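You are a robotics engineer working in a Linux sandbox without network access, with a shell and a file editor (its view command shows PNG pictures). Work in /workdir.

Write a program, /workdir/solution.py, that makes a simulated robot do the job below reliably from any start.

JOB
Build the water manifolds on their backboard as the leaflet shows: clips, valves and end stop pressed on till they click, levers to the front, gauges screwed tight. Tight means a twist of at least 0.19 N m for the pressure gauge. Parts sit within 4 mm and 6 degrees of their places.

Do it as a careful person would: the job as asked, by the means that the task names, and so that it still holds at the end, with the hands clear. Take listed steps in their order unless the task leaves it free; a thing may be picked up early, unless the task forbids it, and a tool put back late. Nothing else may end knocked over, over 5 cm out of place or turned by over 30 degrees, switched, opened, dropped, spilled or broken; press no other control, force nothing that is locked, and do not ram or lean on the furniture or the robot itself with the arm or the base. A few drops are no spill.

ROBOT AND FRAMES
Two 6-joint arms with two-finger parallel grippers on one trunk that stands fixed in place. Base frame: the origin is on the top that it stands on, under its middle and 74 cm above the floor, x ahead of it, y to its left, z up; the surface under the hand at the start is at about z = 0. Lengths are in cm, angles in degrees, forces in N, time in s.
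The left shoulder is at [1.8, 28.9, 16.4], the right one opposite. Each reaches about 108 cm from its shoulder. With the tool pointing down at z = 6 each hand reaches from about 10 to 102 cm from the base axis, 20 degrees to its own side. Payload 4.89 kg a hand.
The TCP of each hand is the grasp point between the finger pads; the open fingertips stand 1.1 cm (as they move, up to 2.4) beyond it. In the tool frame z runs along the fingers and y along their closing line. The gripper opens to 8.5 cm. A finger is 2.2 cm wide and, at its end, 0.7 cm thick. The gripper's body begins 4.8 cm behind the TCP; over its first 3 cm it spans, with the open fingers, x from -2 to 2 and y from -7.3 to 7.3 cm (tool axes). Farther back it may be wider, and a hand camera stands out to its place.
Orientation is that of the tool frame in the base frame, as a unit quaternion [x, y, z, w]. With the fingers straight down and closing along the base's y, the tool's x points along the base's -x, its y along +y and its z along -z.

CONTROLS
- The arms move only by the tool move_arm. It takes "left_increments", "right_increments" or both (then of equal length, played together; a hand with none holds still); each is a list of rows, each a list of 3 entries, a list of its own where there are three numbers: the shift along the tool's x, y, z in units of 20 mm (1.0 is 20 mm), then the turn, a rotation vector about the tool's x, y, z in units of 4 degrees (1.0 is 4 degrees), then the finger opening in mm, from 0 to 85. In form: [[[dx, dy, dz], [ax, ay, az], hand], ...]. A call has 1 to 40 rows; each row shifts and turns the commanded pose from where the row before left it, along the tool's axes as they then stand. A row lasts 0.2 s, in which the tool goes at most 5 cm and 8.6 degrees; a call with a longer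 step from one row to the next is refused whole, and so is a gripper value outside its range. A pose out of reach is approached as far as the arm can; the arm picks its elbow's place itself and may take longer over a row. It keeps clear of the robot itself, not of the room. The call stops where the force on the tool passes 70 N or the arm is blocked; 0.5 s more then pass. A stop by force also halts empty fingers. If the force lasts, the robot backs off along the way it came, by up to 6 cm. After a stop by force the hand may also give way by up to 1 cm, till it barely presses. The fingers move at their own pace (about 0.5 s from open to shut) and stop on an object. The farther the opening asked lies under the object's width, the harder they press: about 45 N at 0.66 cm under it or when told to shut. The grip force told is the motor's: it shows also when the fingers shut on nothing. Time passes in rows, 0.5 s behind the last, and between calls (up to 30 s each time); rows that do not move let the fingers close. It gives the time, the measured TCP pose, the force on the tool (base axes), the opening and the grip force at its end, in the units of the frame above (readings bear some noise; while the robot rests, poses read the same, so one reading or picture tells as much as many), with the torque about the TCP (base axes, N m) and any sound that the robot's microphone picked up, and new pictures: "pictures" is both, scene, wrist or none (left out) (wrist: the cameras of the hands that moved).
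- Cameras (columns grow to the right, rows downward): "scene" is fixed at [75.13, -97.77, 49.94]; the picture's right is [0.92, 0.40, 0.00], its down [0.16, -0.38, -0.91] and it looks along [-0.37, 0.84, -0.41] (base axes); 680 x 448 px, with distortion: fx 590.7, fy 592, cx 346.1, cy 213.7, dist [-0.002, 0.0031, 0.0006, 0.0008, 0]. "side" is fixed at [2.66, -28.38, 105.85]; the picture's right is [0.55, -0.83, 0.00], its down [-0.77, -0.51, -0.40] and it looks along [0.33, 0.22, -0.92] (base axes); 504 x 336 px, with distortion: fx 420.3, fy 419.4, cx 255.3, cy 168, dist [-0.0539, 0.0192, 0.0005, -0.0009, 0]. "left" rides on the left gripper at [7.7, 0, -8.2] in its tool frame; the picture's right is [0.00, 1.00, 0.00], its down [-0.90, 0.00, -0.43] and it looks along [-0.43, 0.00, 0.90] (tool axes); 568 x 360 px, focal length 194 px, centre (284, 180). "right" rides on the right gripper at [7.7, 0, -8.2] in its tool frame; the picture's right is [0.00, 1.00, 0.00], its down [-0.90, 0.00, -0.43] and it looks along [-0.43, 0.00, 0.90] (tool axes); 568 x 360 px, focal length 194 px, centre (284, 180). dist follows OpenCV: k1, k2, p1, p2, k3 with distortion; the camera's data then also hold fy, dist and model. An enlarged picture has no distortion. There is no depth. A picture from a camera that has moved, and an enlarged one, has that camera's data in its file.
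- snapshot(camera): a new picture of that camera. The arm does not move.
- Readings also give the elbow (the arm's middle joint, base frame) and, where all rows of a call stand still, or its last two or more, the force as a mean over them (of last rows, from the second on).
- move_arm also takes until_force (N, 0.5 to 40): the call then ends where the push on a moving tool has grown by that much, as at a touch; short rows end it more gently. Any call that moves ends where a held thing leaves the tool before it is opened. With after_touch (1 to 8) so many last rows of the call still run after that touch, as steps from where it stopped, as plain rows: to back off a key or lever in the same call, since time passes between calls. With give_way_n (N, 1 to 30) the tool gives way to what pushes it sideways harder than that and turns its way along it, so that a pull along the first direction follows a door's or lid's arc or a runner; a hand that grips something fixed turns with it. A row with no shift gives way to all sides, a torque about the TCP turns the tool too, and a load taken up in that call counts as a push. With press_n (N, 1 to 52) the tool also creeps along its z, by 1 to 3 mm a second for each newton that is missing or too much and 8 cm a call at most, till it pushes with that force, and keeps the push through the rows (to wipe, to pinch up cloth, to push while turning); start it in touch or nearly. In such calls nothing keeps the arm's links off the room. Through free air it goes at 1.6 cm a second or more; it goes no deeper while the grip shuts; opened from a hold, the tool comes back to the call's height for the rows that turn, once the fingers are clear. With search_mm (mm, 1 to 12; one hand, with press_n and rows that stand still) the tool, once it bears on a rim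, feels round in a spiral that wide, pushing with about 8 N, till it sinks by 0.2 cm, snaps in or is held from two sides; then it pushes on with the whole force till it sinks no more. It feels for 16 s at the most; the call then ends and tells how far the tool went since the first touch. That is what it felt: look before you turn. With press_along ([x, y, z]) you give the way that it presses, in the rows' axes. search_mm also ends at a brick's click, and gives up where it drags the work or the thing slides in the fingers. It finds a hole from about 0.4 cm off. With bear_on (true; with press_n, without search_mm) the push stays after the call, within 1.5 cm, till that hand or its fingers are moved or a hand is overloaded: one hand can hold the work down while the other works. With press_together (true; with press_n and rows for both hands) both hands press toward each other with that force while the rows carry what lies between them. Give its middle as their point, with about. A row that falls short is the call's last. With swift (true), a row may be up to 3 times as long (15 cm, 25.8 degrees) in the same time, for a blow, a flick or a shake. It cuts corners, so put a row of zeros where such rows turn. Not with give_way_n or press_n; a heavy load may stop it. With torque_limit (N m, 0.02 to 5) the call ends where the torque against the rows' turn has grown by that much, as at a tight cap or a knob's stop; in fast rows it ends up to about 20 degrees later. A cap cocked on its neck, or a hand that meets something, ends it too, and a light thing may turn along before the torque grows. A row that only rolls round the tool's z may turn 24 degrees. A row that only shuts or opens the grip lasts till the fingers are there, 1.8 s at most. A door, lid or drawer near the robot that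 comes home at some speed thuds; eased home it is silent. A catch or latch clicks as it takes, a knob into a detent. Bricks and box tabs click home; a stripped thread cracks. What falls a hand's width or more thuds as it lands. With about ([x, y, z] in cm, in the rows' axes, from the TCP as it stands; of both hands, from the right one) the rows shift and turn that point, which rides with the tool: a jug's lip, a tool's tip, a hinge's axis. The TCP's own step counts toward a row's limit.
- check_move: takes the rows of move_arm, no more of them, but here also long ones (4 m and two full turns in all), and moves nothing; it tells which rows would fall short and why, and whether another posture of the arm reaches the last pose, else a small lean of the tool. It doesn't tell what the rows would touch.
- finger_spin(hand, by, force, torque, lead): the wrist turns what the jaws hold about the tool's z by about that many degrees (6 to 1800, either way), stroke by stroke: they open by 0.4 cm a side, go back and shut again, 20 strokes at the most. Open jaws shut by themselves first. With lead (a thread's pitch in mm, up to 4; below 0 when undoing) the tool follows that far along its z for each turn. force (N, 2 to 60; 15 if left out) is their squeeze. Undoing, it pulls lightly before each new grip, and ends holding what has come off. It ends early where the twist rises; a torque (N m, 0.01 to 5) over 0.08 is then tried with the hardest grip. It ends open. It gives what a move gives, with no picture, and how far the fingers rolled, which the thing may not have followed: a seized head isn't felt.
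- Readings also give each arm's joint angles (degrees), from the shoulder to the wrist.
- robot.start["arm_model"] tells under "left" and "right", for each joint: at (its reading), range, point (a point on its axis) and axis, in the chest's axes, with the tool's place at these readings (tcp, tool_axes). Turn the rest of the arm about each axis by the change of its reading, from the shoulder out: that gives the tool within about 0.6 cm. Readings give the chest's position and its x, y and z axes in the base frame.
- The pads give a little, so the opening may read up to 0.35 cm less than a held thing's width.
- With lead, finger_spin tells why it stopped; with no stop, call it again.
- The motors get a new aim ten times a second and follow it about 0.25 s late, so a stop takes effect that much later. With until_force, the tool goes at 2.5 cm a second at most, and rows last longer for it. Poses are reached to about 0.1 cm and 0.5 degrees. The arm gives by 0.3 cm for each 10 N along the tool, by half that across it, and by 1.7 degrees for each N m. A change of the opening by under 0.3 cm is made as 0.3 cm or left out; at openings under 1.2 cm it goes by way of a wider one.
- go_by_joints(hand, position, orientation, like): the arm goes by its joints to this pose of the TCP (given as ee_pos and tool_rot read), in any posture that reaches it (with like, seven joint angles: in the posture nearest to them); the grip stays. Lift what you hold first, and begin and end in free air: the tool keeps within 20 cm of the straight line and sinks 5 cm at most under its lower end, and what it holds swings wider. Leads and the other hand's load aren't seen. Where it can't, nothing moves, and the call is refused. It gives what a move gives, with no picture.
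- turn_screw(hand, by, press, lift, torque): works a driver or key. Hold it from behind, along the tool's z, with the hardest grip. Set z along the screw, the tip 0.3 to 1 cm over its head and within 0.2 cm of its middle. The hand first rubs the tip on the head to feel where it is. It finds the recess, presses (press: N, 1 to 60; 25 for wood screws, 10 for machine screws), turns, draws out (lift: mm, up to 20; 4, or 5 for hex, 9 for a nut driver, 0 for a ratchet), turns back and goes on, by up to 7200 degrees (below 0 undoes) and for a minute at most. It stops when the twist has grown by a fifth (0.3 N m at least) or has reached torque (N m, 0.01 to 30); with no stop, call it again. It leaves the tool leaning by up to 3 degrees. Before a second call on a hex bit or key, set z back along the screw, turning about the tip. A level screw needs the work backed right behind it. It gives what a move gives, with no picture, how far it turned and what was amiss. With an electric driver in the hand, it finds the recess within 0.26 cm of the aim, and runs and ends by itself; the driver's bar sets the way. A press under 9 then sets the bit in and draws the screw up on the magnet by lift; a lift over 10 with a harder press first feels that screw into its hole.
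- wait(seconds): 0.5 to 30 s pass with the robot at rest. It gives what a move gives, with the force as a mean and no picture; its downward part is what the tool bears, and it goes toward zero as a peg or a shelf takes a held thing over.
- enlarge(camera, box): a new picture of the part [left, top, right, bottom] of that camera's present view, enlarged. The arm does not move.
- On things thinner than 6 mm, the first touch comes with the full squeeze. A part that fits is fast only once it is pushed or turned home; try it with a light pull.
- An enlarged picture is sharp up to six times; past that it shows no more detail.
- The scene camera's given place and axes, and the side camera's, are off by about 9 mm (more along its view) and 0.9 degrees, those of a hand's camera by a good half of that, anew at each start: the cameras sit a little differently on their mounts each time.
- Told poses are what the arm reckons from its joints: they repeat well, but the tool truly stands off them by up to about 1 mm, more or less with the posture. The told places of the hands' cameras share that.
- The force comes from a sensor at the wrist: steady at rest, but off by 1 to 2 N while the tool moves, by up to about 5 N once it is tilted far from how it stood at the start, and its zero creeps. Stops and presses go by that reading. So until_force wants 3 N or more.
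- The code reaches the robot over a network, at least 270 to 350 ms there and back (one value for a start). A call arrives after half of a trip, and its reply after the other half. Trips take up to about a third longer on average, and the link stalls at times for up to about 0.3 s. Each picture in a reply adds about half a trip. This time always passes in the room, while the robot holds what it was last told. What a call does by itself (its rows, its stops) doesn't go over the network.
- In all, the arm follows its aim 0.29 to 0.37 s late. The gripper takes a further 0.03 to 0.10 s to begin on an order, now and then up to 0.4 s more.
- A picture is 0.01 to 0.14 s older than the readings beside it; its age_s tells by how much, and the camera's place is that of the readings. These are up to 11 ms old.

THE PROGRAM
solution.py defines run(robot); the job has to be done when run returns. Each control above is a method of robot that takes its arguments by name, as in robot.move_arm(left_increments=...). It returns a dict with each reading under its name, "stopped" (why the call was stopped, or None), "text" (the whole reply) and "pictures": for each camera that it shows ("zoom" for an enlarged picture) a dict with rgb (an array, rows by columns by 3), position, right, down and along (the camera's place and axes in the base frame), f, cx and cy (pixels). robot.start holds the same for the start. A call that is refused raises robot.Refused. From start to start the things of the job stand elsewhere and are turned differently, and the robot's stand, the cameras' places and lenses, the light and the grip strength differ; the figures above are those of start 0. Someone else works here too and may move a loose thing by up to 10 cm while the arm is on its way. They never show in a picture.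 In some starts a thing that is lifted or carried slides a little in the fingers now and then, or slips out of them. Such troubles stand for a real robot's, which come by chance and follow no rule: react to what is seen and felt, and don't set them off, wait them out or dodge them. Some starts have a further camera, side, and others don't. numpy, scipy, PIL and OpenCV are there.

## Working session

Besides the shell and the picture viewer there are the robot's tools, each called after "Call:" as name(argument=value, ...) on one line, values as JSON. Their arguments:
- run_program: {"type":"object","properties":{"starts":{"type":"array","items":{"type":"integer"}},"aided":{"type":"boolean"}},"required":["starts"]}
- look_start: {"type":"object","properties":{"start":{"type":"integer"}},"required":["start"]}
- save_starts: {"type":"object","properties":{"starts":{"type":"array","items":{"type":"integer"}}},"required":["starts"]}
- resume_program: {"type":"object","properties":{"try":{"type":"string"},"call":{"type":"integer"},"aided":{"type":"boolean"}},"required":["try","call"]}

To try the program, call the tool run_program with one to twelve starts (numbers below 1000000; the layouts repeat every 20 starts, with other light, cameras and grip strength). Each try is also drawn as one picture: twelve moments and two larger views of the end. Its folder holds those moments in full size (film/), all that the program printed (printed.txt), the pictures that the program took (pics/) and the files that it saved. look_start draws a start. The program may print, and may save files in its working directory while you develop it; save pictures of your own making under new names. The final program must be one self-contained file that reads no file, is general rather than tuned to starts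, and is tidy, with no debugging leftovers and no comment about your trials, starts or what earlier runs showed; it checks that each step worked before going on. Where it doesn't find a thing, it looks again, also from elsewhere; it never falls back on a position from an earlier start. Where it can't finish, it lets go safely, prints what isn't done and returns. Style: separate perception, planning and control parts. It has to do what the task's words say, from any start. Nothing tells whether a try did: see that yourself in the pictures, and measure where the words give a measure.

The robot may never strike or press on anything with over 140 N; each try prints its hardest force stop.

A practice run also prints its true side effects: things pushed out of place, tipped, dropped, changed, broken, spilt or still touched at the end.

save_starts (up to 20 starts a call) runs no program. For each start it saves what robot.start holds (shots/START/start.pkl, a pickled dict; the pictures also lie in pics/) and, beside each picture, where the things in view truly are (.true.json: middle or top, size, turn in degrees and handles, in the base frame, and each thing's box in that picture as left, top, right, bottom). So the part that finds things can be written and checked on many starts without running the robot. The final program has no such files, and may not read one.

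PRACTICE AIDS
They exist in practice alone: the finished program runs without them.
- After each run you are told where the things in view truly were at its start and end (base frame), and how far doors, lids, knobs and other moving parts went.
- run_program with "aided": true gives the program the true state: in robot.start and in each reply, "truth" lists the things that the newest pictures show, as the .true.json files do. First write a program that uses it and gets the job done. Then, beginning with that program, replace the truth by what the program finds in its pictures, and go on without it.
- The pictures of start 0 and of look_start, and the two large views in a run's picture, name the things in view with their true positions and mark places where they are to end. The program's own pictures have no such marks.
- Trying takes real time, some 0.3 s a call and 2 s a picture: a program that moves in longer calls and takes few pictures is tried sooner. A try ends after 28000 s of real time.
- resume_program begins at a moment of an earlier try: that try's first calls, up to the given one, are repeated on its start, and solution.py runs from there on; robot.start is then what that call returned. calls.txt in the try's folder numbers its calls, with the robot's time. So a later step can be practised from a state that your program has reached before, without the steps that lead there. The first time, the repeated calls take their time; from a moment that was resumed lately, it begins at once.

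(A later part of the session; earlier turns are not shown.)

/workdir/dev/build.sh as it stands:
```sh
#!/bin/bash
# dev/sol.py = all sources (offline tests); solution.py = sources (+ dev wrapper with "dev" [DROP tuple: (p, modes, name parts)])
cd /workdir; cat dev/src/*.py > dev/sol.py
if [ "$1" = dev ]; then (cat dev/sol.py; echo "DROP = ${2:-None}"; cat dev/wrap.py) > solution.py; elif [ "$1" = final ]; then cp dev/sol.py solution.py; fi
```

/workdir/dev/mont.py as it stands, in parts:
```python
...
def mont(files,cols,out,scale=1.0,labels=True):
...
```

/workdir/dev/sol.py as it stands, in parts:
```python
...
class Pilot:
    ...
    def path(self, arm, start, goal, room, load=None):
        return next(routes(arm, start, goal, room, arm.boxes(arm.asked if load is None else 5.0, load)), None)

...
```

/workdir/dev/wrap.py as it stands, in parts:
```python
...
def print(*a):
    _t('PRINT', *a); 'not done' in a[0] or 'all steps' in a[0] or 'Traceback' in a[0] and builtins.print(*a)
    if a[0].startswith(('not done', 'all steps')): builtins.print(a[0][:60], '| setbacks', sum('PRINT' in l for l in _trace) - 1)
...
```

```bash
cd /workdir && cat dev/src/40_control.py; cat dev/wrap.py
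```

```text
# ======================================================================================
# Control
# ======================================================================================

SHUT = 0.0
GIVE = 0.03                                  # cm by which the arm yields to each newton along the tool


class Setback(Exception):
    """Something didn't go as planned; the step can be tried again after a fresh look."""


class Link:
    """The robot's calls, with the newest readings and the sounds heard."""

    def __init__(self, robot):
        self.robot, self.readings = robot, dict(robot.start)
        self.clicks = 0                      # how often a push fit has been heard to go home
        self.popped = False                  # whether one has been heard to come apart

    def call(self, name, **arguments):
        try:
            reply = getattr(self.robot, name)(**arguments)
        except self.robot.Refused as refusal:
            raise Setback(f"the robot refused {name}: {refusal}") from refusal
        self.readings.update(reply)
        heard = str(reply.get("heard"))
        self.clicks += heard.count("snap") + heard.count("click")
        self.popped |= "pop" in heard
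        return reply


class Arm(Limb):
    """One arm with its gripper and its camera."""

    def __init__(self, link, side):
        self.link, self.side = link, side
        self.offset = np.zeros(3)            # from the arm's own reckoning to the frame shared by both
        self.asked = FULLY_OPEN
        self.load = None
        self.other = None
        start = link.robot.start
        chest = pose(start["chest position"], np.transpose(start["chest axes"]))
        super().__init__(side, Linkage(start["arm_model"][side], chest),
                         inverse(self.tool) @ camera_pose(start["pictures"][side]))

    def reading(self, name):
        return np.array(self.link.readings[f"{self.side}_{name}"], float)

    @property
    def tool(self):
        return pose(self.reading("ee_pos") + self.offset, Rotation.from_quat(self.reading("tool_rot")).as_matrix())

    @property
    def opening(self):
        return float(self.reading("gripper_width"))

    @property
    def held(self):
        """The load, posed in the base frame."""
        return Thing(self.load.kind, self.tool @ self.load.pose)

    @property
    def balls(self):
        return self.linkage.balls(self.reading("joint angles"))

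    @property
    def bulk(self):
        """Balls that cover the arm and what it holds."""
        return self.balls if self.load is None else self.swept([self.tool], self.load)

    @property
    def flipped(self):
        angles = self.linkage.solve(self.tool)
        return angles is None or np.abs(wrap(angles - self.reading("joint angles"))).max() > 30

    def rows(self, poses, step, swing=8.0):
        """The rows that lead the tool through these poses, at most so far and so much of a turn at a time."""
        rows, last = [], self.tool
        for goal in poses:
            change = inverse(last) @ goal
            shove, twist = change[:3, 3], rotation_vector(change[:3, :3])
            count = int(max(np.linalg.norm(shove) / step, np.linalg.norm(twist) / swing)) + 1
            rows += [[(shove @ spin(twist * k / count) / count / 2).tolist(), (twist / count / 4).tolist(),
                      10 * self.asked] for k in range(count)]
            last = goal
        return rows

    def send(self, rows, **options):
        for first in range(0, len(rows), 40):
            reply = self.link.call("move_arm", **{f"{self.side}_increments": rows[first:first + 40]}, **options)
            if self.load is not None and self.opening < 0.4:
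                raise Setback(f"the {self.load.kind.name} slipped out of the fingers")
            if reply["stopped"]:
                break
        return reply

    def stay(self, count, **options):
        return self.send([[[0, 0, 0], [0, 0, 0], 10 * self.asked]] * count, **options)

    def can_follow(self, legs):
        """The robot's own word on whether it can follow these lists of poses and keep clear of itself."""
        kept = [self.tool]
        for leg in legs:
            for here, after in zip(leg, leg[1:]):
                change = inverse(kept[-1]) @ after
                if np.linalg.norm(change[:3, 3]) > 14 or np.linalg.norm(rotation_vector(change[:3, :3])) > 45:
                    kept.append(here)
            kept += leg[-1:]
        rows = self.rows(kept[1:], np.inf, np.inf)
        try:
            reply = self.link.call("check_move", **{f"{self.side}_increments": rows})
        except Setback:
            return False
        return not any("fall short" in key for key in reply)

    def move(self, poses, step=4.0):
        if len(poses) == 1 and np.abs(poses[0] - self.tool).max() < 0.02:
            return
        reply = self.send(self.rows(poses, step))
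        if not reply["stopped"] and distance(self.tool, poses[-1]) > 0.3:
            reply = self.send(self.rows(poses[-1:], 1.0))
        if reply["stopped"] or distance(self.tool, poses[-1]) > 1.0:
            raise Setback(f"the {self.side} arm stopped short: {reply['stopped'] or 'out of reach'}")

    def rise_to(self, height):
        if self.tool[2, 3] < height:
            self.send(self.rows([raised(self.tool, height - self.tool[2, 3])], 3.0))

    def withdraw(self, by):
        """Draws the hand back along its fingers, as far of this as it goes."""
        self.send(self.rows([backed(self.tool, by)], 2.0))

    def feel(self, goal, force, step):
        """Goes toward a pose till something pushes back; tells whether something did."""
        return bool(self.send(self.rows([goal], step), until_force=force)["stopped"])

    def above(self, tool):
        return self.tool[2, 3] - tool[2, 3]

    def set_opening(self, opening):
        if opening != self.asked:
            self.asked = min(opening, FULLY_OPEN)
            self.stay(2)

    def press(self, force, **options):
        self.stay(8, press_n=force, press_along=(-self.tool[2, :3]).tolist(), **options)

    def wipe(self, way, force):
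        """Draws the fingertips along a level way while they press down."""
        rows = self.rows([self.tool] * 3 + [shift(*way) @ self.tool], 0.4)
        self.send(rows, press_n=force, press_along=(-self.tool[2, :3]).tolist())

    def ease_off(self):
        """Takes back most of a downward push, without pulling."""
        push = self.reading("contact_force")[2] - 5
        if push > 3:
            self.send(self.rows([raised(self.tool, GIVE * push)], 1.0))

    def roll(self, angle, **options):
        self.send(self.rows([self.tool @ turn(Z, angle)], 1.0, 12.0), **options)

    def screw(self, torque, lead):
        """Turns what the fingers hold till it is tight; tells whether the twist rose to the torque."""
        for _ in range(4):
            reply = self.link.call("finger_spin", hand=self.side, by=900, force=25, torque=torque, lead=lead)
            self.asked = max(self.opening, SHUT)
            if "rose to the torque" in str(reply["stopped"]):
                return True
            if self.opening < 0.4:
                break
        return False

    def unflip(self, tool):
        """Swings round to face a pose, then goes there by the joints into the usual posture; tells whether it did."""
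        like, hub, start = self.linkage.solve(tool), pose(self.linkage.base), self.tool
        swing = self.linkage.axes[0] * (like[0] - self.reading("joint angles")[0])
        inward = (self.linkage.base - start[:3, 3]) * (0.2, 0.2, 0)
        way = [twisted(hub, (0, 0, 0, *(share * swing))) @ shift(*(share * inward)) @ start
               for share in np.linspace(0.1, 1, 10)]
        if self.can_follow([way]):
            self.move(way)
        try:
            self.link.call("go_by_joints", hand=self.side, position=tool[:3, 3].tolist(),
                           orientation=Rotation.from_matrix(tool[:3, :3]).as_quat().tolist(), like=like.tolist())
        except Setback:
            return False
        return not self.flipped

    def view(self, point=None, span=None):
        """A picture of the span round a point, or of all that the camera sees."""
        lens = self.link.robot.start["pictures"][self.side]
        size = np.array(lens["rgb"].shape[1::-1])
        local = None if point is None else apply(inverse(self.tool @ self.mount), point)
        if local is None or lens["f"] * span > 0.95 * size[0] * local[2]:
            picture = self.link.call("snapshot", camera=self.side)["pictures"][self.side]
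        else:
            half = size / size[0] * max(lens["f"] * span / local[2], size[0] / 6) / 2
            middle = np.clip(local[:2] / local[2] * lens["f"] + (lens["cx"], lens["cy"]), half, size - half)
            frame = np.concatenate([middle - half, middle + half]).round().astype(int).tolist()
            picture = self.link.call("enlarge", camera=self.side, box=frame)["pictures"]["zoom"]
        joints = np.vstack([self.balls[Linkage.UPPER_ARM], self.other.balls])[:, :3]
        return View(picture, self.tool, self.opening, self.mount, joints)

    def view_of_load(self):
        return self.view(apply(self.tool, (0, 0, 2.5)), 15 + 0.6 * self.load.radius)


class Pilot:
    """Moves the arms through the room, one at a time, and keeps the idle one out of the way."""

    def __init__(self, link, bench):
        self.bench = bench
        self.misses = []                     # tool poses at which a grasp has failed
        self.barred = set()                  # journeys found impossible since an arm last moved
        left, right = self.arms = [Arm(link, side) for side in ("left", "right")]
        left.other, right.other = right, left

    def path(self, arm, start, goal, room, load=None):
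        return next(routes(arm, start, goal, room, arm.boxes(arm.asked if load is None else 5.0, load)), None)

    def travel(self, arm, goal, right_of_way=True):
        """Takes an arm to a pose by a clear way; tells whether there is one."""
        journey = (arm.side, goal.round().tobytes(), right_of_way)
        if journey in self.barred:
            return False
        room, boxes = Room(self.bench), arm.boxes(arm.opening, arm.load)
        direct = next(routes(arm, arm.tool, goal, room, boxes), None)
        if direct is not None:
            if right_of_way and self.make_way(arm.other, arm.swept([arm.tool, *sum(direct, [])], arm.load)):
                direct = next(routes(arm, arm.tool, goal, room, boxes), None)
            detours = itertools.islice(routes(arm, arm.tool, goal, room, boxes, arm.other.bulk), 4)
            for legs in itertools.chain([direct] if direct else [], detours):
                if self.passes(arm, [arm.tool, *sum(legs, [])], arm.load) and arm.can_follow(legs):
                    self.barred.clear()
                    for leg in legs:
                        arm.move(leg, 4.0 if arm.load is None else 2.5)
                    return True
        self.barred.add(journey)
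        return False

    def passes(self, arm, poses, load):
        """Whether a load, which the robot's own check doesn't see, keeps off the arm that doesn't hold it."""
        return (load is None and arm.other.load is None) or ball_gap(arm.swept(poses, load), arm.other.bulk) > 0

    def park(self, idle, swept):
        """Takes an arm farther from some space; tells whether it could, or None where no place is any better."""
        present = ball_gap(idle.balls[Linkage.MOVING], swept)
        if present < BERTH + 2 and idle in self.arms:
            places = [tool for gap, tool in parking_choices(idle, swept, Room(self.bench))[:6] if gap > present + 1]
            if places:
                return any(self.travel(idle, tool, right_of_way=False) for tool in places)
        return None

    def make_way(self, idle, swept):
        """Moves the idle arm off the space that the other is about to sweep; tells whether that one had to move."""
        if self.park(idle, swept) is not False:
            return False
        refuge = parking_choices(idle, swept, Room(self.bench))[0][1]
        retreat = self.path(idle, idle.tool, refuge, Room(self.bench))
        yielded = bool(retreat and self.park(idle.other, idle.swept([idle.tool, *sum(retreat, [])])))
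        if yielded:
            self.park(idle, swept)
        return yielded

    def groups(self, first):
        """The arms in the order in which to try them: together, or the given one before the other."""
        return [self.arms] if first is None else [[arm] for arm in sorted(self.arms, key=lambda arm: arm is not first)]

    def look(self, target, span, first=None, yaw=None):
        """A pair of views down on a place, and the arm that took them."""
        height = float(np.clip(0.62 * span, 19, 36))
        for arm, pair in itertools.chain(*(stereo_choices(group, target, height, Room(self.bench), yaw)
                                           for group in self.groups(first))):
            pair.sort(key=lambda tool: distance(tool, arm.tool))
            views = []
            for tool in pair:
                if not self.travel(arm, tool):
                    break
                arm.set_opening(FULLY_OPEN)
                views.append(arm.view(target, span))
            else:
                return views, arm
        raise Setback("no camera gets over the place to be looked at")

    def unspoilt(self, plan):
        """Whether a plan's grasp is unlike any that has failed twice."""
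        tool = plan[0].tool
        return sum(distance(tool, miss) < 0.7 and angle_between(tool[:3, 2], miss[:3, 2]) < 18
                   and abs(tool[:3, 1] @ miss[:3, 1]) > 0.95 for miss in self.misses) < 2

    def feasible(self, plans, thing, first=None):
        """The first of the (grasp, goal) pairs from plans(arms, room) that an arm can carry out."""
        whole, cleared = Room(self.bench), Room(self.bench, thing)
        for grasp, goal in itertools.chain(*(itertools.islice(filter(self.unspoilt, plans(arms, cleared)), 40)
                                             for arms in self.groups(first))):
            arm, load = grasp.limb, grasp.load(thing)
            release = goal @ inverse(load.pose)
            there = self.path(arm, arm.tool, backed(grasp.tool, HOVER), whole)
            onward = there and self.path(arm, grasp.tool, raised(release, HOVER / 2), cleared, load)
            if onward:
                laden = [grasp.tool, *sum(onward, []), release]
                swept = np.vstack([arm.swept([arm.tool, *sum(there, [])]), arm.swept(laden, load)])
                if self.make_way(arm.other, swept):
                    there = self.path(arm, arm.tool, backed(grasp.tool, HOVER), whole) or there
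                if self.passes(arm, laden, load) and arm.can_follow([*there, [grasp.tool], *onward, [release]]):
                    return grasp, goal
        return None


# ---------------- dev only ----------------
import pickle, time, traceback, builtins
np.set_printoptions(precision=2, suppress=True, linewidth=200)
_trace = []; _log = dict(views=[], events=[]); _st = dict(n=0, t=0, truth=[], b=None)
def _t(*a):
    _trace.append('[%d %.0fs] ' % (_st['n'], _st['t']) + ' '.join(str(x) for x in a))
def _th(t):
    return None if t is None else '%s c=%s yaw=%.1f lean=%.1f s=%.2f' % (t.kind.name, t.centre.round(2), heading(t.pose[:, 0]), t.lean, t.score)
def _pk(t): return None if t is None else (t.kind.name, t.pose.copy(), t.score)
def _snap(b): return dict(board=_pk(b.board), leaflet=_pk(b.leaflet), block=_pk(b.block), loose=[_pk(t) for t in b.loose], mounted=[_pk(t) for t in b.mounted], footing=list(b.footing))
def _near(c):
    T = [t for t in _st['truth'] if np.linalg.norm(np.array(t['centre']) - c) < 4 and 'block' not in t['name']]
    return [(t['name'][:6], t['centre'], t['yaw'], t['tilt']) for t in sorted(T, key=lambda t: np.linalg.norm(np.array(t['centre']) - c))[:1]]
class _Robot:
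    def __init__(s, r):
        s._r = r; s.start = dict(r.start); s.Refused = r.Refused
        if 'left' not in s.start.get('pictures', {}):
            s.start['pictures'] = {h: r.snapshot(camera=h)['pictures'][h] for h in ('left', 'right')}
            s.start.update({k: v for k, v in r.wait(seconds=0.5).items() if k != 'pictures'})
            s.start.setdefault('arm_model', {'left': {'at': [-25.63, 6.82, 0.0, 89.56, 96.4, 89.98, -25.64], 'range': [[-170.0, 170.0], [-95.0, 112.0], [0.0, 0.0], [2.0, 164.0], [-66.0, 273.0], [-170.0, 170.0], [-175.0, 175.0]], 'point': [[6.0, 42.0, 0.0], [11.97, 29.56, 0.0], [11.97, 29.56, 0.0], [10.86, 43.55, 42.2], [45.98, 60.4, 37.84], [51.47, 48.95, 37.84], [60.49, 53.27, 27.84]], 'axis': [[0.0, 0.0, -1.0], [-0.4325, 0.9016, 0.0], [0.0, 0.0, 0.0], [-0.4325, 0.9016, 0.0], [0.4325, -0.9016, 0.0], [0.9016, 0.4325, 0.0003], [-0.0004, 0.0002, 1.0]], 'slides': [False, False, False, False, False, False, False], 'tcp': [60.5, 53.27, 13.64], 'tool_axes': [[-1.0, 0.0002, -0.0004], [0.0002, 1.0, -0.0002], [0.0004, -0.0002, -1.0]]}, 'right': {'at': [35.96, 1.62, 0.0, 84.77, 86.43, 89.95, 36.08], 'range': [[-170.0, 170.0], [-95.0, 112.0], [0.0, 0.0], [2.0, 164.0], [-66.0, 273.0], [-170.0, 170.0], [-175.0, 175.0]], 'point': [[6.0, -42.0, 0.0], [-2.1, -30.83, 0.0], [-2.1, -30.83, 0.0], [6.56, -40.73, 42.49], [38.23, -17.75, 44.96], [30.77, -7.47, 44.96], [38.86, -1.59, 34.96]], 'axis': [[0.0, 0.0, 1.0], [-0.5873, 0.8094, 0.0], [0.0, 0.0, 0.0], [-0.5873, 0.8094, 0.0], [0.5873, -0.8094, 0.0], [-0.8094, -0.5873, -0.0007], [0.0001, 0.0011, -1.0]], 'slides': [False, False, False, False, False, False, False], 'tcp': [38.86, -1.57, 20.76], 'tool_axes': [[-1.0, 0.002, -0.0001], [0.002, 1.0, 0.0011], [0.0001, 0.0011, -1.0]]}})
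    def __getattr__(s, name):
        def f(**k):
            try: r = getattr(s._r, name)(**k)
            except s.Refused as e:
                _t('REFUSED', name, str(e)[:200]); raise
            _st['n'] += 1; _st['t'] = r.get('time_s', _st['t'])
            if r.get('truth'): _st['truth'] = r['truth']
            h = k.get('hand') or ('left' if 'left_increments' in k else 'right')
            o = {a: b for a, b in k.items() if 'increments' not in a and a not in ('box', 'camera', 'hand', 'press_along')}
            if name == 'check_move':
                if 'fall short' in r['text']: _t('   check:', r['text'][:5], r['text'][r['text'].find('(row'):][:70])
            elif name not in ('enlarge', 'snapshot') and (o or r['stopped'] or r.get('heard')):
                _t('  ', name[:6], h[0], o, 'p', r[h + '_ee_pos'], 'F', r[h + '_contact_force'], 'M', r[h + '_moment'], 'w', r[h + '_gripper_width'], r.get('heard') or '', str(r['stopped'] or '').replace('the force on the tool changed by as much as was asked; the ', 'touch ')[:(22 if o.get('until_force') else 90)], [(a, r[a]) for a in r if a.startswith(('fingers', 'search', 'felt'))] or '')
            return r
        return f
_vi = View.__init__
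def _view_init(s, picture, tool, opening, mount, joints):
    _vi(s, picture, tool, opening, mount, joints); s.id = len(_log['views'])
    _log['views'].append(dict(png=cv2.imencode('.jpg', picture['rgb'], [cv2.IMWRITE_JPEG_QUALITY, 96, cv2.IMWRITE_JPEG_SAMPLING_FACTOR, cv2.IMWRITE_JPEG_SAMPLING_FACTOR_444])[1], f=picture['f'], cx=picture['cx'], cy=picture['cy'], tool=tool, opening=opening, mount=mount, joints=joints, call=_st['n'], truth=_st['truth'], bench=_snap(_st['b'].bench) if _st['b'] else None))
View.__init__ = _view_init
def _hook(cls, name, after=None, before=None):
    g = getattr(cls, name)
    def f(*a, **k):
        if before: before(*a, **k)
        r = g(*a, **k)
        if after: after(r, *a, **k)
        return r
    setattr(cls, name, f)
_nv = lambda: 'v%d' % (len(_log['views']) - 1)
_hook(Builder, '__init__', lambda r, s, robot: _st.update(b=s))
_hook(Builder, 'find_board', lambda r, s, a: _t('board', _nv(), _th(s.bench.board)))
_hook(Builder, 'find_leaflet', lambda r, s: _t('leaflet', _nv(), _th(s.bench.leaflet)))
_hook(Builder, 'calibrate', lambda r, s, a: _t('calib', a.side, _nv(), a.mount[:3, 3], 'off', a.offset, _th(s.bench.board)))
_hook(Builder, 'get_ready', lambda r, s: [_t('   known', _th(t)) for t in [s.bench.block] + s.bench.loose])
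_hook(Builder, 'scan', lambda r, s, p, span, *a, **k: _t(' scan', r[1].side, _nv(), np.round(p), round(span), 'loose', len(s.bench.loose)))
_hook(Builder, 'deliver', before=lambda s, step: _t('== attempt', step.name))
_hook(Builder, 'inspect', lambda r, s, t, a: _t(' inspect', _th(r[0]), _near(r[0].centre)))
_hook(Builder, 'pick', lambda r, s, t, g, v: _t(' picked', _nv(), g.limb.side, 'd', r.centre - g.limb.load.centre, 's %.2f' % r.score, 'w %.2f/%.2f open %.1f cost %.1f' % (g.limb.opening, g.width, g.opening, g.cost), 'hdg %.0f tilt %.0f' % (heading(g.tool[:, 0]), angle_between(g.tool[:3, 2], -Z)), _near(t.centre)))
_sih, _slip = sight_in_hand, slip_in_hand
def slip_in_hand(view, before, pads):
    r = _slip(view, before, pads)
    _t('  slip', _nv(), 'd', apply(r, before.centre) - before.centre, 'rot', rotation_vector(r[:3, :3]).round(1), 's0 %.2f' % before.score, 'nominal', before.centre, _near(before.centre))
    return r
_hook(Builder, 'carry', lambda r, s, a, g, f: _t(' carried; tool', r[:3, 3]))
_hook(Builder, 'sight_at_seat', lambda r, s, step: _t(' seat', _nv(), r and np.round(deviation(r, s.seat(step)), 2), r and round(r.score, 2), _near(Thing(step.kind, s.seat(step)).centre), 'ideal', Thing(step.kind, s.seat(step)).centre))
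_hook(Pilot, 'travel', lambda r, s, a, g, right_of_way=True: (not right_of_way or not r) and _t('  ', 'travel' if right_of_way else 'park', a.side, g[:3, 3].round(), 'ok' if r else 'NO'))
_hook(Builder, 'review', lambda r, s: _t('REVIEW', _nv(), [x.name for x in s.steps if x.thing is None]))
_run = run
def print(*a):
    _t('PRINT', *a); 'not done' in a[0] or 'all steps' in a[0] or 'Traceback' in a[0] and builtins.print(*a)
    if a[0].startswith(('not done', 'all steps')): builtins.print(a[0][:60], '| setbacks', sum('PRINT' in l for l in _trace) - 1)
def run(robot):
    c = time.process_time()
    try: _run(_Robot(robot))
    except Exception:
        print(traceback.format_exc()[-900:])
    builtins.print('cpu %.0fs views %d' % (time.process_time() - c, len(_log['views'])))
    open('trace.txt', 'w').write('\n'.join(_trace).replace('np.float64', '') + '\n'); pickle.dump(_log, open('log.pkl', 'wb'))
def _twist(r, s, torque, lead):
    if r and _st['truth']:
        s.set_opening(SHUT); m = s.reading('moment')[2]
        s.send([[[0, 0, 0], [0, 0, .25], 0]] + [[[0, 0, 0], [0, 0, 0], 0]] * 2); _t('  TWIST %.2f' % (s.reading('moment')[2] - m))
_hook(Arm, 'screw', _twist)

_hook(Builder, 'drag', lambda r, s, t: _t(' DRAG', r, _th(t)))
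_hook(Builder, 'put_down', before=lambda s, a, tool: _t(' put_down', _th(Thing(a.load.kind, tool @ a.load.pose)), 'tilt %.0f' % angle_between(tool[:3, 2], -Z)))
if DROP == 'pop':
    _hook(Builder, 'screw', lambda r, s, a, t: s.steps[-2].thing is not None and setattr(s.link, 'popped', True))
elif DROP:
    _rng = np.random.default_rng(); _dr = dict(mode=None, done={})
    _carry, _send = Builder.carry, Arm.send
    def _spill(a, rows):
        rows = [[r[0], r[1], min(85, 10 * a.opening + 25)] for r in rows]; load, a.load = a.load, None
        _t('DROP', load.kind.name, _dr['mode'], 'at', apply(inverse(_st['b'].bench.board.pose), (a.tool @ load.pose)[:3, 3])); _dr['mode'] = None
        _send(a, rows); a.stay(3); a.load = load; a.stay(1)
    def _send2(a, rows, **o):
        if _dr['mode'] == 'way' and a.load is not None and not o and len(rows) > 2 and np.hypot(*(a.tool[:3, :3] @ np.sum([r[0] for r in rows], 0))[:2]) > 2:
            k = int(_rng.integers(1, len(rows))); _send(a, rows[:k]); _spill(a, (rows[k:] + [[[0, 0, 0], [0, 0, 0], 0]] * 2)[:2])
        return _send(a, rows, **o)
    def _carry2(s, a, goal, first):
        step = s.open_steps()[0]; key = step.name
        if key not in _dr['done'] and any(w in key for w in DROP[2]):
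            _dr['done'][key] = 1
            if _rng.random() < DROP[0]: _dr['mode'] = _rng.choice(DROP[1])
        tool = _carry(s, a, goal, first)
        if _dr['mode'] == 'trough' and step.on is not None:
            y = apply(inverse(s.bench.board.pose), goal[:3, 3])[1]
            a.move([raised(a.tool, 5)]); a.move([shift(*(s.bench.board.pose[:3, 1] * -y + _rng.normal(size=3) * (.8, .8, 0))) @ a.tool @ turn(Y, _rng.uniform(-20, 20))])
        elif _dr['mode']: a.move([shift(*(_rng.normal(size=3) * (.3, .3, 0))) @ a.tool])
        if _dr['mode']: _spill(a, [[[0, 0, 0], [0, 0, 0], 0]] * 2)
        return tool
    Builder.carry, Arm.send = _carry2, _send2
```

```bash
cd /workdir && sed -n 175,240p dev/src/50_job.py; ls runs/043_start231/pics | tail -60 | tr '\n' ' '; cat dev/mont.py; dev/build.sh dev
```

```text
        places += [(self.on_board(*place), max(close, 52), self.side_to_look_from()) for place in SURVEY + FARTHER]
        for place, span, yaw in places:
            try:
                self.scan(place, span, yaw=yaw, sought=kind)
            except Setback:
                continue
            if self.bench.lacking(kind) < lacking:
                return

    def inspect(self, thing, first):
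        """A close look at a loose thing; gives it as now measured, with the views and the arm."""
        views, arm = self.scan(thing.centre, 24 + 1.3 * thing.radius, first, self.heading_for(thing), thing.kind)
        self.trouble = [thing.centre]
        found = [other for other in self.bench.loose if other.kind is thing.kind and other is not thing
                 and np.linalg.norm(other.centre - thing.centre) < 3]
        if thing in self.bench.loose:
            self.bench.loose.remove(thing)
        if not found:
            raise Setback(f"the {thing.kind.name} isn't where it was")
        return min(found, key=lambda other: np.linalg.norm(other.centre - thing.centre)), views, arm

    def varied(self, angle, further=0):
        """Nothing, or this angle to either side: it changes with each setback."""
        return (0, angle, -angle)[(self.setbacks + further) % 3]

    def side_to_look_from(self, further=0):
        return 180 + self.varied(80, further)

    def heading_for(self, thing):
        """The heading of a hand that looks at a thing; a long one should cross its picture from left to right."""
        if thing.kind.tube:
            return heading(thing.pose[:, 0]) + (90 if thing.pose[1, 0] > 0 else -90) + self.varied(35)
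        if in_trough(thing, self.bench.board):
            return self.front + self.varied(30)
        return self.side_to_look_from() if self.setbacks else None

    # ---- handling

    def last_look(self, thing, grasp, views):
        """Corrects a grasp by a view from right above it. A thing found again where it seemed gone is believed."""
        view, others = grasp.limb.view(thing.centre, 10 + 2 * thing.radius), self.bench.things(thing)
        if agreement([view], thing, others)[1] < 0.3:
            return
        latest = fit([*views, view], thing, others, reaches=(0.3, 0.15, 0.12))
        if agreement([view], latest, others)[0] > DOUBTFUL:
            motion = shift(*(latest.centre - thing.centre)) if thing.kind.round else latest.pose @ inverse(thing.pose)
            grasp.tool, thing.pose = motion @ grasp.tool, latest.pose
        elif all(np.linalg.norm(thing.centre - place) > 1 for place in self.vacated):
            self.vacated.append(thing.centre)
            raise Setback(f"the {thing.kind.name} has moved")

    def pick(self, thing, grasp, views):
        """Takes a thing; gives it as the hand's camera then sees it, in the tool frame."""
        arm, bench = grasp.limb, self.bench
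        if not self.pilot.travel(arm, backed(grasp.tool, HOVER)):
            raise Setback(f"there is no way to the {thing.kind.name}")
        self.last_look(thing, grasp, views)
        arm.set_opening(grasp.opening)
        arm.feel(grasp.tool, 7, 0.4)
        if distance(arm.tool, grasp.tool) > 0.35:
            self.pilot.misses.append(grasp.tool)
            arm.withdraw(HOVER - distance(arm.tool, grasp.tool))
            raise Setback(f"the fingers met something on the way to the {thing.kind.name}")
        load = grasp.load(thing)
        missed = (inverse(arm.tool) @ grasp.tool)[:3, 3] * (1, 0, 1)
        arm.set_opening(SHUT)
477_zoom.json 477_zoom.png 482_zoom.json 482_zoom.png 487_zoom.json 487_zoom.png 491_zoom.json 491_zoom.png 496_zoom.json 496_zoom.png 507_zoom.json 507_zoom.png 511_zoom.json 511_zoom.png 516_zoom.json 516_zoom.png 520_zoom.json 520_zoom.png 525_zoom.json 525_zoom.png 530_zoom.json 530_zoom.png 535_zoom.json 535_zoom.png 546_zoom.json 546_zoom.png 550_zoom.json 550_zoom.png 559_zoom.json 559_zoom.png 563_zoom.json 563_zoom.png 568_zoom.json 568_zoom.png 572_zoom.json 572_zoom.png 577_zoom.json 577_zoom.png 592_zoom.json 592_zoom.png 596_zoom.json 596_zoom.png 604_zoom.json 604_zoom.png 608_zoom.json 608_zoom.png 613_zoom.json 613_zoom.png 617_zoom.json 617_zoom.png 623_zoom.json 623_zoom.png 636_zoom.json 636_zoom.png 640_zoom.json 640_zoom.png 645_zoom.json 645_zoom.png 649_zoom.json 649_zoom.png import sys,cv2,numpy as np
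def mont(files,cols,out,scale=1.0,labels=True):
    ims=[]
    for f in files:
        im=cv2.imread(f) if isinstance(f,str) else f
        if im is None: im=np.zeros((10,10,3),np.uint8)
        if scale!=1: im=cv2.resize(im,None,fx=scale,fy=scale,interpolation=cv2.INTER_AREA if scale<1 else cv2.INTER_CUBIC)
        if labels and isinstance(f,str): cv2.putText(im,'/'.join(f.split('/')[-3:]),(3,12),0,0.4,(0,255,255),1)
        ims.append(im)
    h=max(i.shape[0] for i in ims);w=max(i.shape[1] for i in ims)
    rows=(len(ims)+cols-1)//cols
    M=np.zeros((rows*h,cols*w,3),np.uint8)
    for k,i in enumerate(ims):
        M[k//cols*h:k//cols*h+i.shape[0],k%cols*w:k%cols*w+i.shape[1]]=i
    cv2.imwrite(out,M)
if __name__=='__main__':
    mont(sys.argv[4:],int(sys.argv[2]),sys.argv[1],float(sys.argv[3]))
```

Call:
run_program(starts=[231,238], aided=true)

```text
start 231: the program ran to its end; ended at 1249 s after 601 calls; force stops 0; side effects: none; picture: runs/044_start231/film.png
truly, at the start (base frame, cm): hot manifold middle [25.7, 2.5, 2.8], turned -95.0 degrees; cold manifold middle [15.0, 7.4, 2.8], turned -86.0 degrees; saddle clip middle [44.3, -18.7, 1.1], turned -92.0 degrees; saddle clip middle [45.8, -25.2, 1.1], turned -81.0 degrees; ball valve middle [25.0, 38.5, 6.0], turned -61.0 degrees; ball valve middle [33.1, 36.1, 6.0], turned -61.0 degrees; ball valve middle [35.5, 44.3, 6.0], turned -61.0 degrees; ball valve middle [27.8, 33.2, 6.0], turned -61.0 degrees; ball valve middle [38.4, 39.0, 6.0], turned -61.0 degrees; end stop middle [30.6, 41.6, 3.3], turned -61.0 degrees; pressure gauge middle [24.1, -37.4, 2.1], turned -57.0 degrees; pressure gauge middle [49.0, -33.8, 2.1], turned -115.0 degrees; manifold leaflet middle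 [62.2, 9.3, 13.3], turned -92.0 degrees; valve block middle [32.0, 38.9, 1.4], turned -61.0 degrees
truly, at the end (base frame, cm): hot manifold middle [43.7, 6.1, 5.7], turned -90.0 degrees; cold manifold middle [35.3, 6.3, 5.7], turned -90.0 degrees; saddle clip middle [39.5, 18.5, 7.1], turned -90.0 degrees; saddle clip middle [39.5, -8.5, 7.1], turned -90.0 degrees; ball valve middle [34.8, 9.1, 10.7], turned -90.0 degrees; ball valve middle [34.8, 14.1, 10.7], turned -90.0 degrees; ball valve middle [34.8, 4.1, 10.7], turned -90.0 degrees; ball valve middle [43.3, 13.9, 10.7], turned -90.0 degrees; ball valve middle [43.3, 8.9, 10.7], turned -90.0 degrees; end stop middle [43.7, 3.9, 8.0], turned 154.0 degrees; pressure gauge middle [35.2, -3.2, 8.6], turned -14.0 degrees; pressure gauge middle [43.7, -3.4, 8.6], turned -54.0 degrees; manifold leaflet middle [62.2, 9.3, 13.3], turned -92.0 degrees; valve block middle [32.1, 39.0, 1.4], turned -61.0 degrees
all steps done and checked | setbacks 0
cpu 80s views 112

start 238: the program ran to its end; ended at 425 s after 233 calls; force stops 0; side effects: none; picture: runs/044_start238/film.png
truly, at the start (base frame, cm): hot manifold middle [24.4, -14.6, 2.8], turned -53.0 degrees; cold manifold middle [26.0, -30.3, 2.8], turned -44.0 degrees; saddle clip middle [54.7, -30.0, 1.1], turned -48.0 degrees; saddle clip middle [55.9, -36.2, 1.1], turned -54.0 degrees; ball valve middle [5.8, 8.4, 6.0], turned -34.0 degrees; ball valve middle [14.1, 9.9, 6.0], turned -34.0 degrees; ball valve middle [12.5, 18.3, 6.0], turned -34.0 degrees; ball valve middle [10.7, 5.0, 6.0], turned -34.0 degrees; ball valve middle [17.5, 14.9, 6.0], turned -34.0 degrees; end stop middle [9.4, 13.7, 3.3], turned -34.0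 degrees; pressure gauge middle [62.0, -42.2, 2.1], turned -34.0 degrees; pressure gauge middle [72.8, -34.1, 2.1], turned -83.0 degrees; manifold leaflet middle [61.6, -5.0, 13.3], turned -53.0 degrees
truly, at the end (base frame, cm): hot manifold middle [40.7, -7.1, 5.7], turned -45.0 degrees; cold manifold middle [34.6, -13.1, 5.7], turned -45.0 degrees; saddle clip middle [54.7, -30.0, 1.1], turned -48.0 degrees; saddle clip middle [55.9, -36.2, 1.1], turned -54.0 degrees; ball valve middle [5.8, 8.4, 6.0], turned -34.0 degrees; ball valve middle [14.1, 9.9, 6.0], turned -34.0 degrees; ball valve middle [12.5, 18.3, 6.0], turned -34.0 degrees; ball valve middle [10.7, 5.0, 6.0], turned -34.0 degrees; ball valve middle [17.5, 14.9, 6.0], turned -34.0 degrees; end stop middle [9.4, 13.7, 3.3], turned -34.0 degrees; pressure gauge middle [62.0, -42.2, 2.1], turned -34.0 degrees; pressure gauge middle [72.8, -34.1, 2.1], turned -83.0 degrees; manifold leaflet middle [61.6, -5.0, 13.3], turned -53.0 degrees
not done: left clip, right clip, red valve on outlet 1, red  | setbacks 24
cpu 74s views 50
```

```bash
cd /workdir && head -90 runs/044_start238/trace.txt | cut -c1-220 | grep -v "   move_a"; ls runs/043_start231/pics/*.png | wc -l; python3 - <<'E'
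import glob,sys
sys.path.insert(0,'dev')
from mont import mont
f=sorted(glob.glob('runs/043_start231/pics/*.png'))
print([x.split('/')[-1][:3] for x in f])
g=[x for x in f if 395<=int(x.split('/')[-1][:3])<=490]
mont(g,5,'/tmp/m.png',0.55)
E
```

```text
[5 7s]    park left [42. 16. 42.] ok
[7 7s] board v1 backboard c=[ 38.67 -10.2    3.6 ] yaw=-45.1 lean=0.0 s=0.85
[14 19s]    park left [32. 27. 54.] ok
[18 23s] leaflet v3 leaflet c=[61.79 -5.13 13.25] yaw=-53.2 lean=0.0 s=0.72
[42 63s] calib right v9 [ 7.94  0.07 -7.93] off [0. 0. 0.] backboard c=[ 38.56 -10.96   3.6 ] yaw=-45.0 lean=0.0 s=0.92
[45 75s]    park right [ 42. -42.  42.] ok
[68 114s] calib left v15 [ 7.54 -0.46 -8.18] off [ 0.01  0.02 -0.  ] backboard c=[ 38.56 -10.96   3.6 ] yaw=-45.0 lean=0.0 s=0.92
[76 132s]  scan left v17 [15. 13.  2.] 56 loose 9
[84 157s]  scan right v19 [ 25. -24.   2.] 56 loose 9
[92 175s]  scan right v21 [ 53. -43.   2.] 56 loose 13
[100 187s]  scan right v23 [ 68. -31.   2.] 56 loose 13
[100 187s]    known valve block c=[11.84 12.02  1.4 ] yaw=-34.6 lean=0.0 s=0.97
[100 187s]    known red valve c=[17.5  14.87  6.  ] yaw=-35.1 lean=0.0 s=0.84
[100 187s]    known blue valve c=[12.58 18.27  6.01] yaw=-35.2 lean=0.0 s=0.76
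[100 187s]    known red valve c=[10.7   4.99  6.01] yaw=-34.3 lean=0.0 s=0.73
[100 187s]    known blue valve c=[5.76 8.39 6.01] yaw=-34.6 lean=0.0 s=0.70
[100 187s]    known end stop c=[ 9.46 13.77  3.31] yaw=0.1 lean=0.0 s=0.89
[100 187s]    known blue valve c=[14.11  9.93  6.01] yaw=-35.2 lean=0.0 s=0.76
[100 187s]    known clip c=[45.68 32.15  1.27] yaw=44.5 lean=11.3 s=0.69
[100 187s]    known cold manifold c=[ 26.06 -30.24   2.75] yaw=-43.5 lean=0.0 s=0.69
[100 187s]    known hot manifold c=[ 24.44 -14.59   2.75] yaw=-53.4 lean=0.0 s=0.66
[100 187s]    known gauge c=[ 61.98 -42.17   2.12] yaw=-18.5 lean=0.0 s=0.92
[100 187s]    known clip c=[ 55.87 -36.21   1.11] yaw=-54.3 lean=0.0 s=0.86
[100 187s]    known clip c=[ 54.71 -29.98   1.11] yaw=132.5 lean=0.0 s=0.84
[100 187s]    known gauge c=[ 72.8  -34.07   2.11] yaw=11.0 lean=0.0 s=0.76
[100 187s] == attempt hot manifold
[109 201s]  scan right v25 [ 24. -15.   3.] 47 loose 13
[109 201s]  inspect hot manifold c=[ 24.42 -14.66   2.75] yaw=-53.5 lean=0.0 s=0.62 [('hot ma', [24.4, -14.6, 2.8], -53.0, 0)]
[118 229s]  picked v27 right d [-0.05 -0.06  0.04] s 0.86 w 2.81/2.80 open 3.8 cost 0.4 hdg 127 tilt 0 [('hot ma', [24.4, -14.7, 2.8], -53.0, 0)]
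[123 237s]   slip v28 d [-0.   -0.    0.02] rot [-0. -0. -0.] s0 0.86 nominal [40.75 -7.24 10.22] [('hot ma', [40.7, -7.1, 10.2], -45.0, 0)]
[123 237s]  carried; tool [40.48 -6.87  6.25]
[135 258s]  seat v30 [0.02 0.05 0.   0.18] 0.7 [('hot ma', [40.7, -7.1, 5.7], -45.0, 0)] ideal [40.75 -7.14  5.65]
[135 258s] == attempt cold manifold
[136 258s]    check: right (row 6: the arm would meet the robot's body; short by 0.4 cm and 0.0 d
[137 258s]    check: right (row 6: the arm would meet the robot's body; short by 0.4 cm and 0.0 d
[142 277s]    park right [ -7. -65.  64.] ok
[148 285s]    check: right (row 3: the arm would meet the other arm; short by 9.3 cm and 21.0 deg
[148 285s]    park right [ 24. -24.  64.] NO
[149 285s]    check: right (row 3: the arm would meet the other arm; short by 9.3 cm and 21.0 deg
[149 285s]    park right [ 29. -29.  64.] NO
[152 298s]    park left [32. 27. 54.] ok
[156 313s]    park right [ 24. -24.  64.] ok
[160 322s]  scan left v32 [ 26. -30.   3.] 47 loose 12
[160 322s]  inspect cold manifold c=[ 26.03 -30.35   2.75] yaw=-43.8 lean=0.0 s=0.72 [('cold m', [26.0, -30.3, 2.8], -44.0, 0)]
[169 339s]  picked v34 left d [-0.15  0.01 -0.02] s 0.85 w 2.81/2.80 open 4.2 cost 2.9 hdg 136 tilt 0 [('cold m', [26.0, -30.3, 2.8], -44.0, 0)]
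[174 346s]   slip v35 d [ 0.   -0.    0.01] rot [0. 0. 0.] s0 0.85 nominal [ 34.84 -13.28  10.23] [('cold m', [34.6, -13.1, 10.2], -45.0, 0)]
[174 346s]  carried; tool [ 34.52 -12.93   6.3 ]
[186 368s]  seat v37 [0.08 0.06 0.   0.47] 0.74 [('cold m', [34.6, -13.1, 5.7], -45.0, 0)] ideal [ 34.74 -13.15   5.65]
[186 368s] == attempt left clip
[186 368s] PRINT left clip: no camera gets over the place to be looked at
[186 368s] == attempt left clip
[186 368s] PRINT left clip: no camera gets over the place to be looked at
[186 368s] == attempt left clip
[186 368s] PRINT left clip: no camera gets over the place to be looked at
[189 376s]    park left [32. 27. 54.] ok
[197 386s] REVIEW v39 ['left clip', 'right clip', 'red valve on outlet 1', 'red valve on outlet 2', 'end stop on outlet 3', 'blue valve on outlet 1', 'blue valve on outlet 2', 'blue valve on outlet 3', 'gauge on the hot 
[197 386s] == attempt left clip
[197 386s] PRINT left clip: no camera gets over the place to be looked at
[197 386s] == attempt left clip
[197 386s] PRINT left clip: no camera gets over the place to be looked at
[197 386s] == attempt left clip
[197 386s] PRINT left clip: no camera gets over the place to be looked at
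[197 386s] == attempt left clip
[197 386s] PRINT left clip: no camera gets over the place to be looked at
[205 395s] REVIEW v41 ['left clip', 'right clip', 'red valve on outlet 1', 'red valve on outlet 2', 'end stop on outlet 3', 'blue valve on outlet 1', 'blue valve on outlet 2', 'blue valve on outlet 3', 'gauge on the hot 
[205 395s] == attempt left clip
[205 395s] PRINT left clip: no camera gets over the place to be looked at
[205 395s] == attempt left clip
[205 395s] PRINT left clip: no camera gets over the place to be looked at
[205 395s] == attempt left clip
[205 395s] PRINT left clip: no camera gets over the place to be looked at
[205 395s] == attempt left clip
[205 395s] PRINT left clip: no camera gets over the place to be looked at
[211 401s] REVIEW v43 ['left clip', 'right clip', 'red valve on outlet 1', 'red valve on outlet 2', 'end stop on outlet 3', 'blue valve on outlet 1', 'blue valve on outlet 2', 'blue valve on outlet 3', 'gauge on the hot 
[211 401s] == attempt left clip
[211 401s] PRINT left clip: no camera gets over the place to be looked at
[211 401s] == attempt left clip
[211 401s] PRINT left clip: no camera gets over the place to be looked at
[211 401s] == attempt left clip
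[211 401s] PRINT left clip: no camera gets over the place to be looked at
[211 401s] == attempt left clip
[211 401s] PRINT left clip: no camera gets over the place to be looked at
[217 407s] REVIEW v45 ['left clip', 'right clip', 'red valve on outlet 1', 'red valve on outlet 2', 'end stop on outlet 3', 'blue valve on outlet 1', 'blue valve on outlet 2', 'blue valve on outlet 3', 'gauge on the hot 
[217 407s] == attempt left clip
[217 407s] PRINT left clip: no camera gets over the place to be looked at
[217 407s] == attempt left clip
116
['000', '000', '000', '000', '007', '008', '013', '022', '031', '036', '045', '050', '055', '060', '065', '069', '079', '084', '088', '094', '099', '103', '109', '114', '123', '127', '132', '136', '141', '145', '151', '155', '161', '165', '171', '180', '184', '190', '194', '200', '204', '210', '219', '223', '232', '236', '241', '246', '251', '263', '267', '273', '277', '282', '286', '292', '305', '309', '314', '318', '324', '328', '333', '346', '354', '359', '363', '368', '372', '378', '390', '394', '399', '403', '408', '413', '418', '429', '433', '438', '442', '447', '451', '457', '468', '472', '477', '482', '487', '491', '496', '507', '511', '516', '520', '525', '530', '535', '546', '550', '559', '563', '568', '572', '577', '592', '596', '604', '608', '613', '617', '623', '636', '640', '645', '649']
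```

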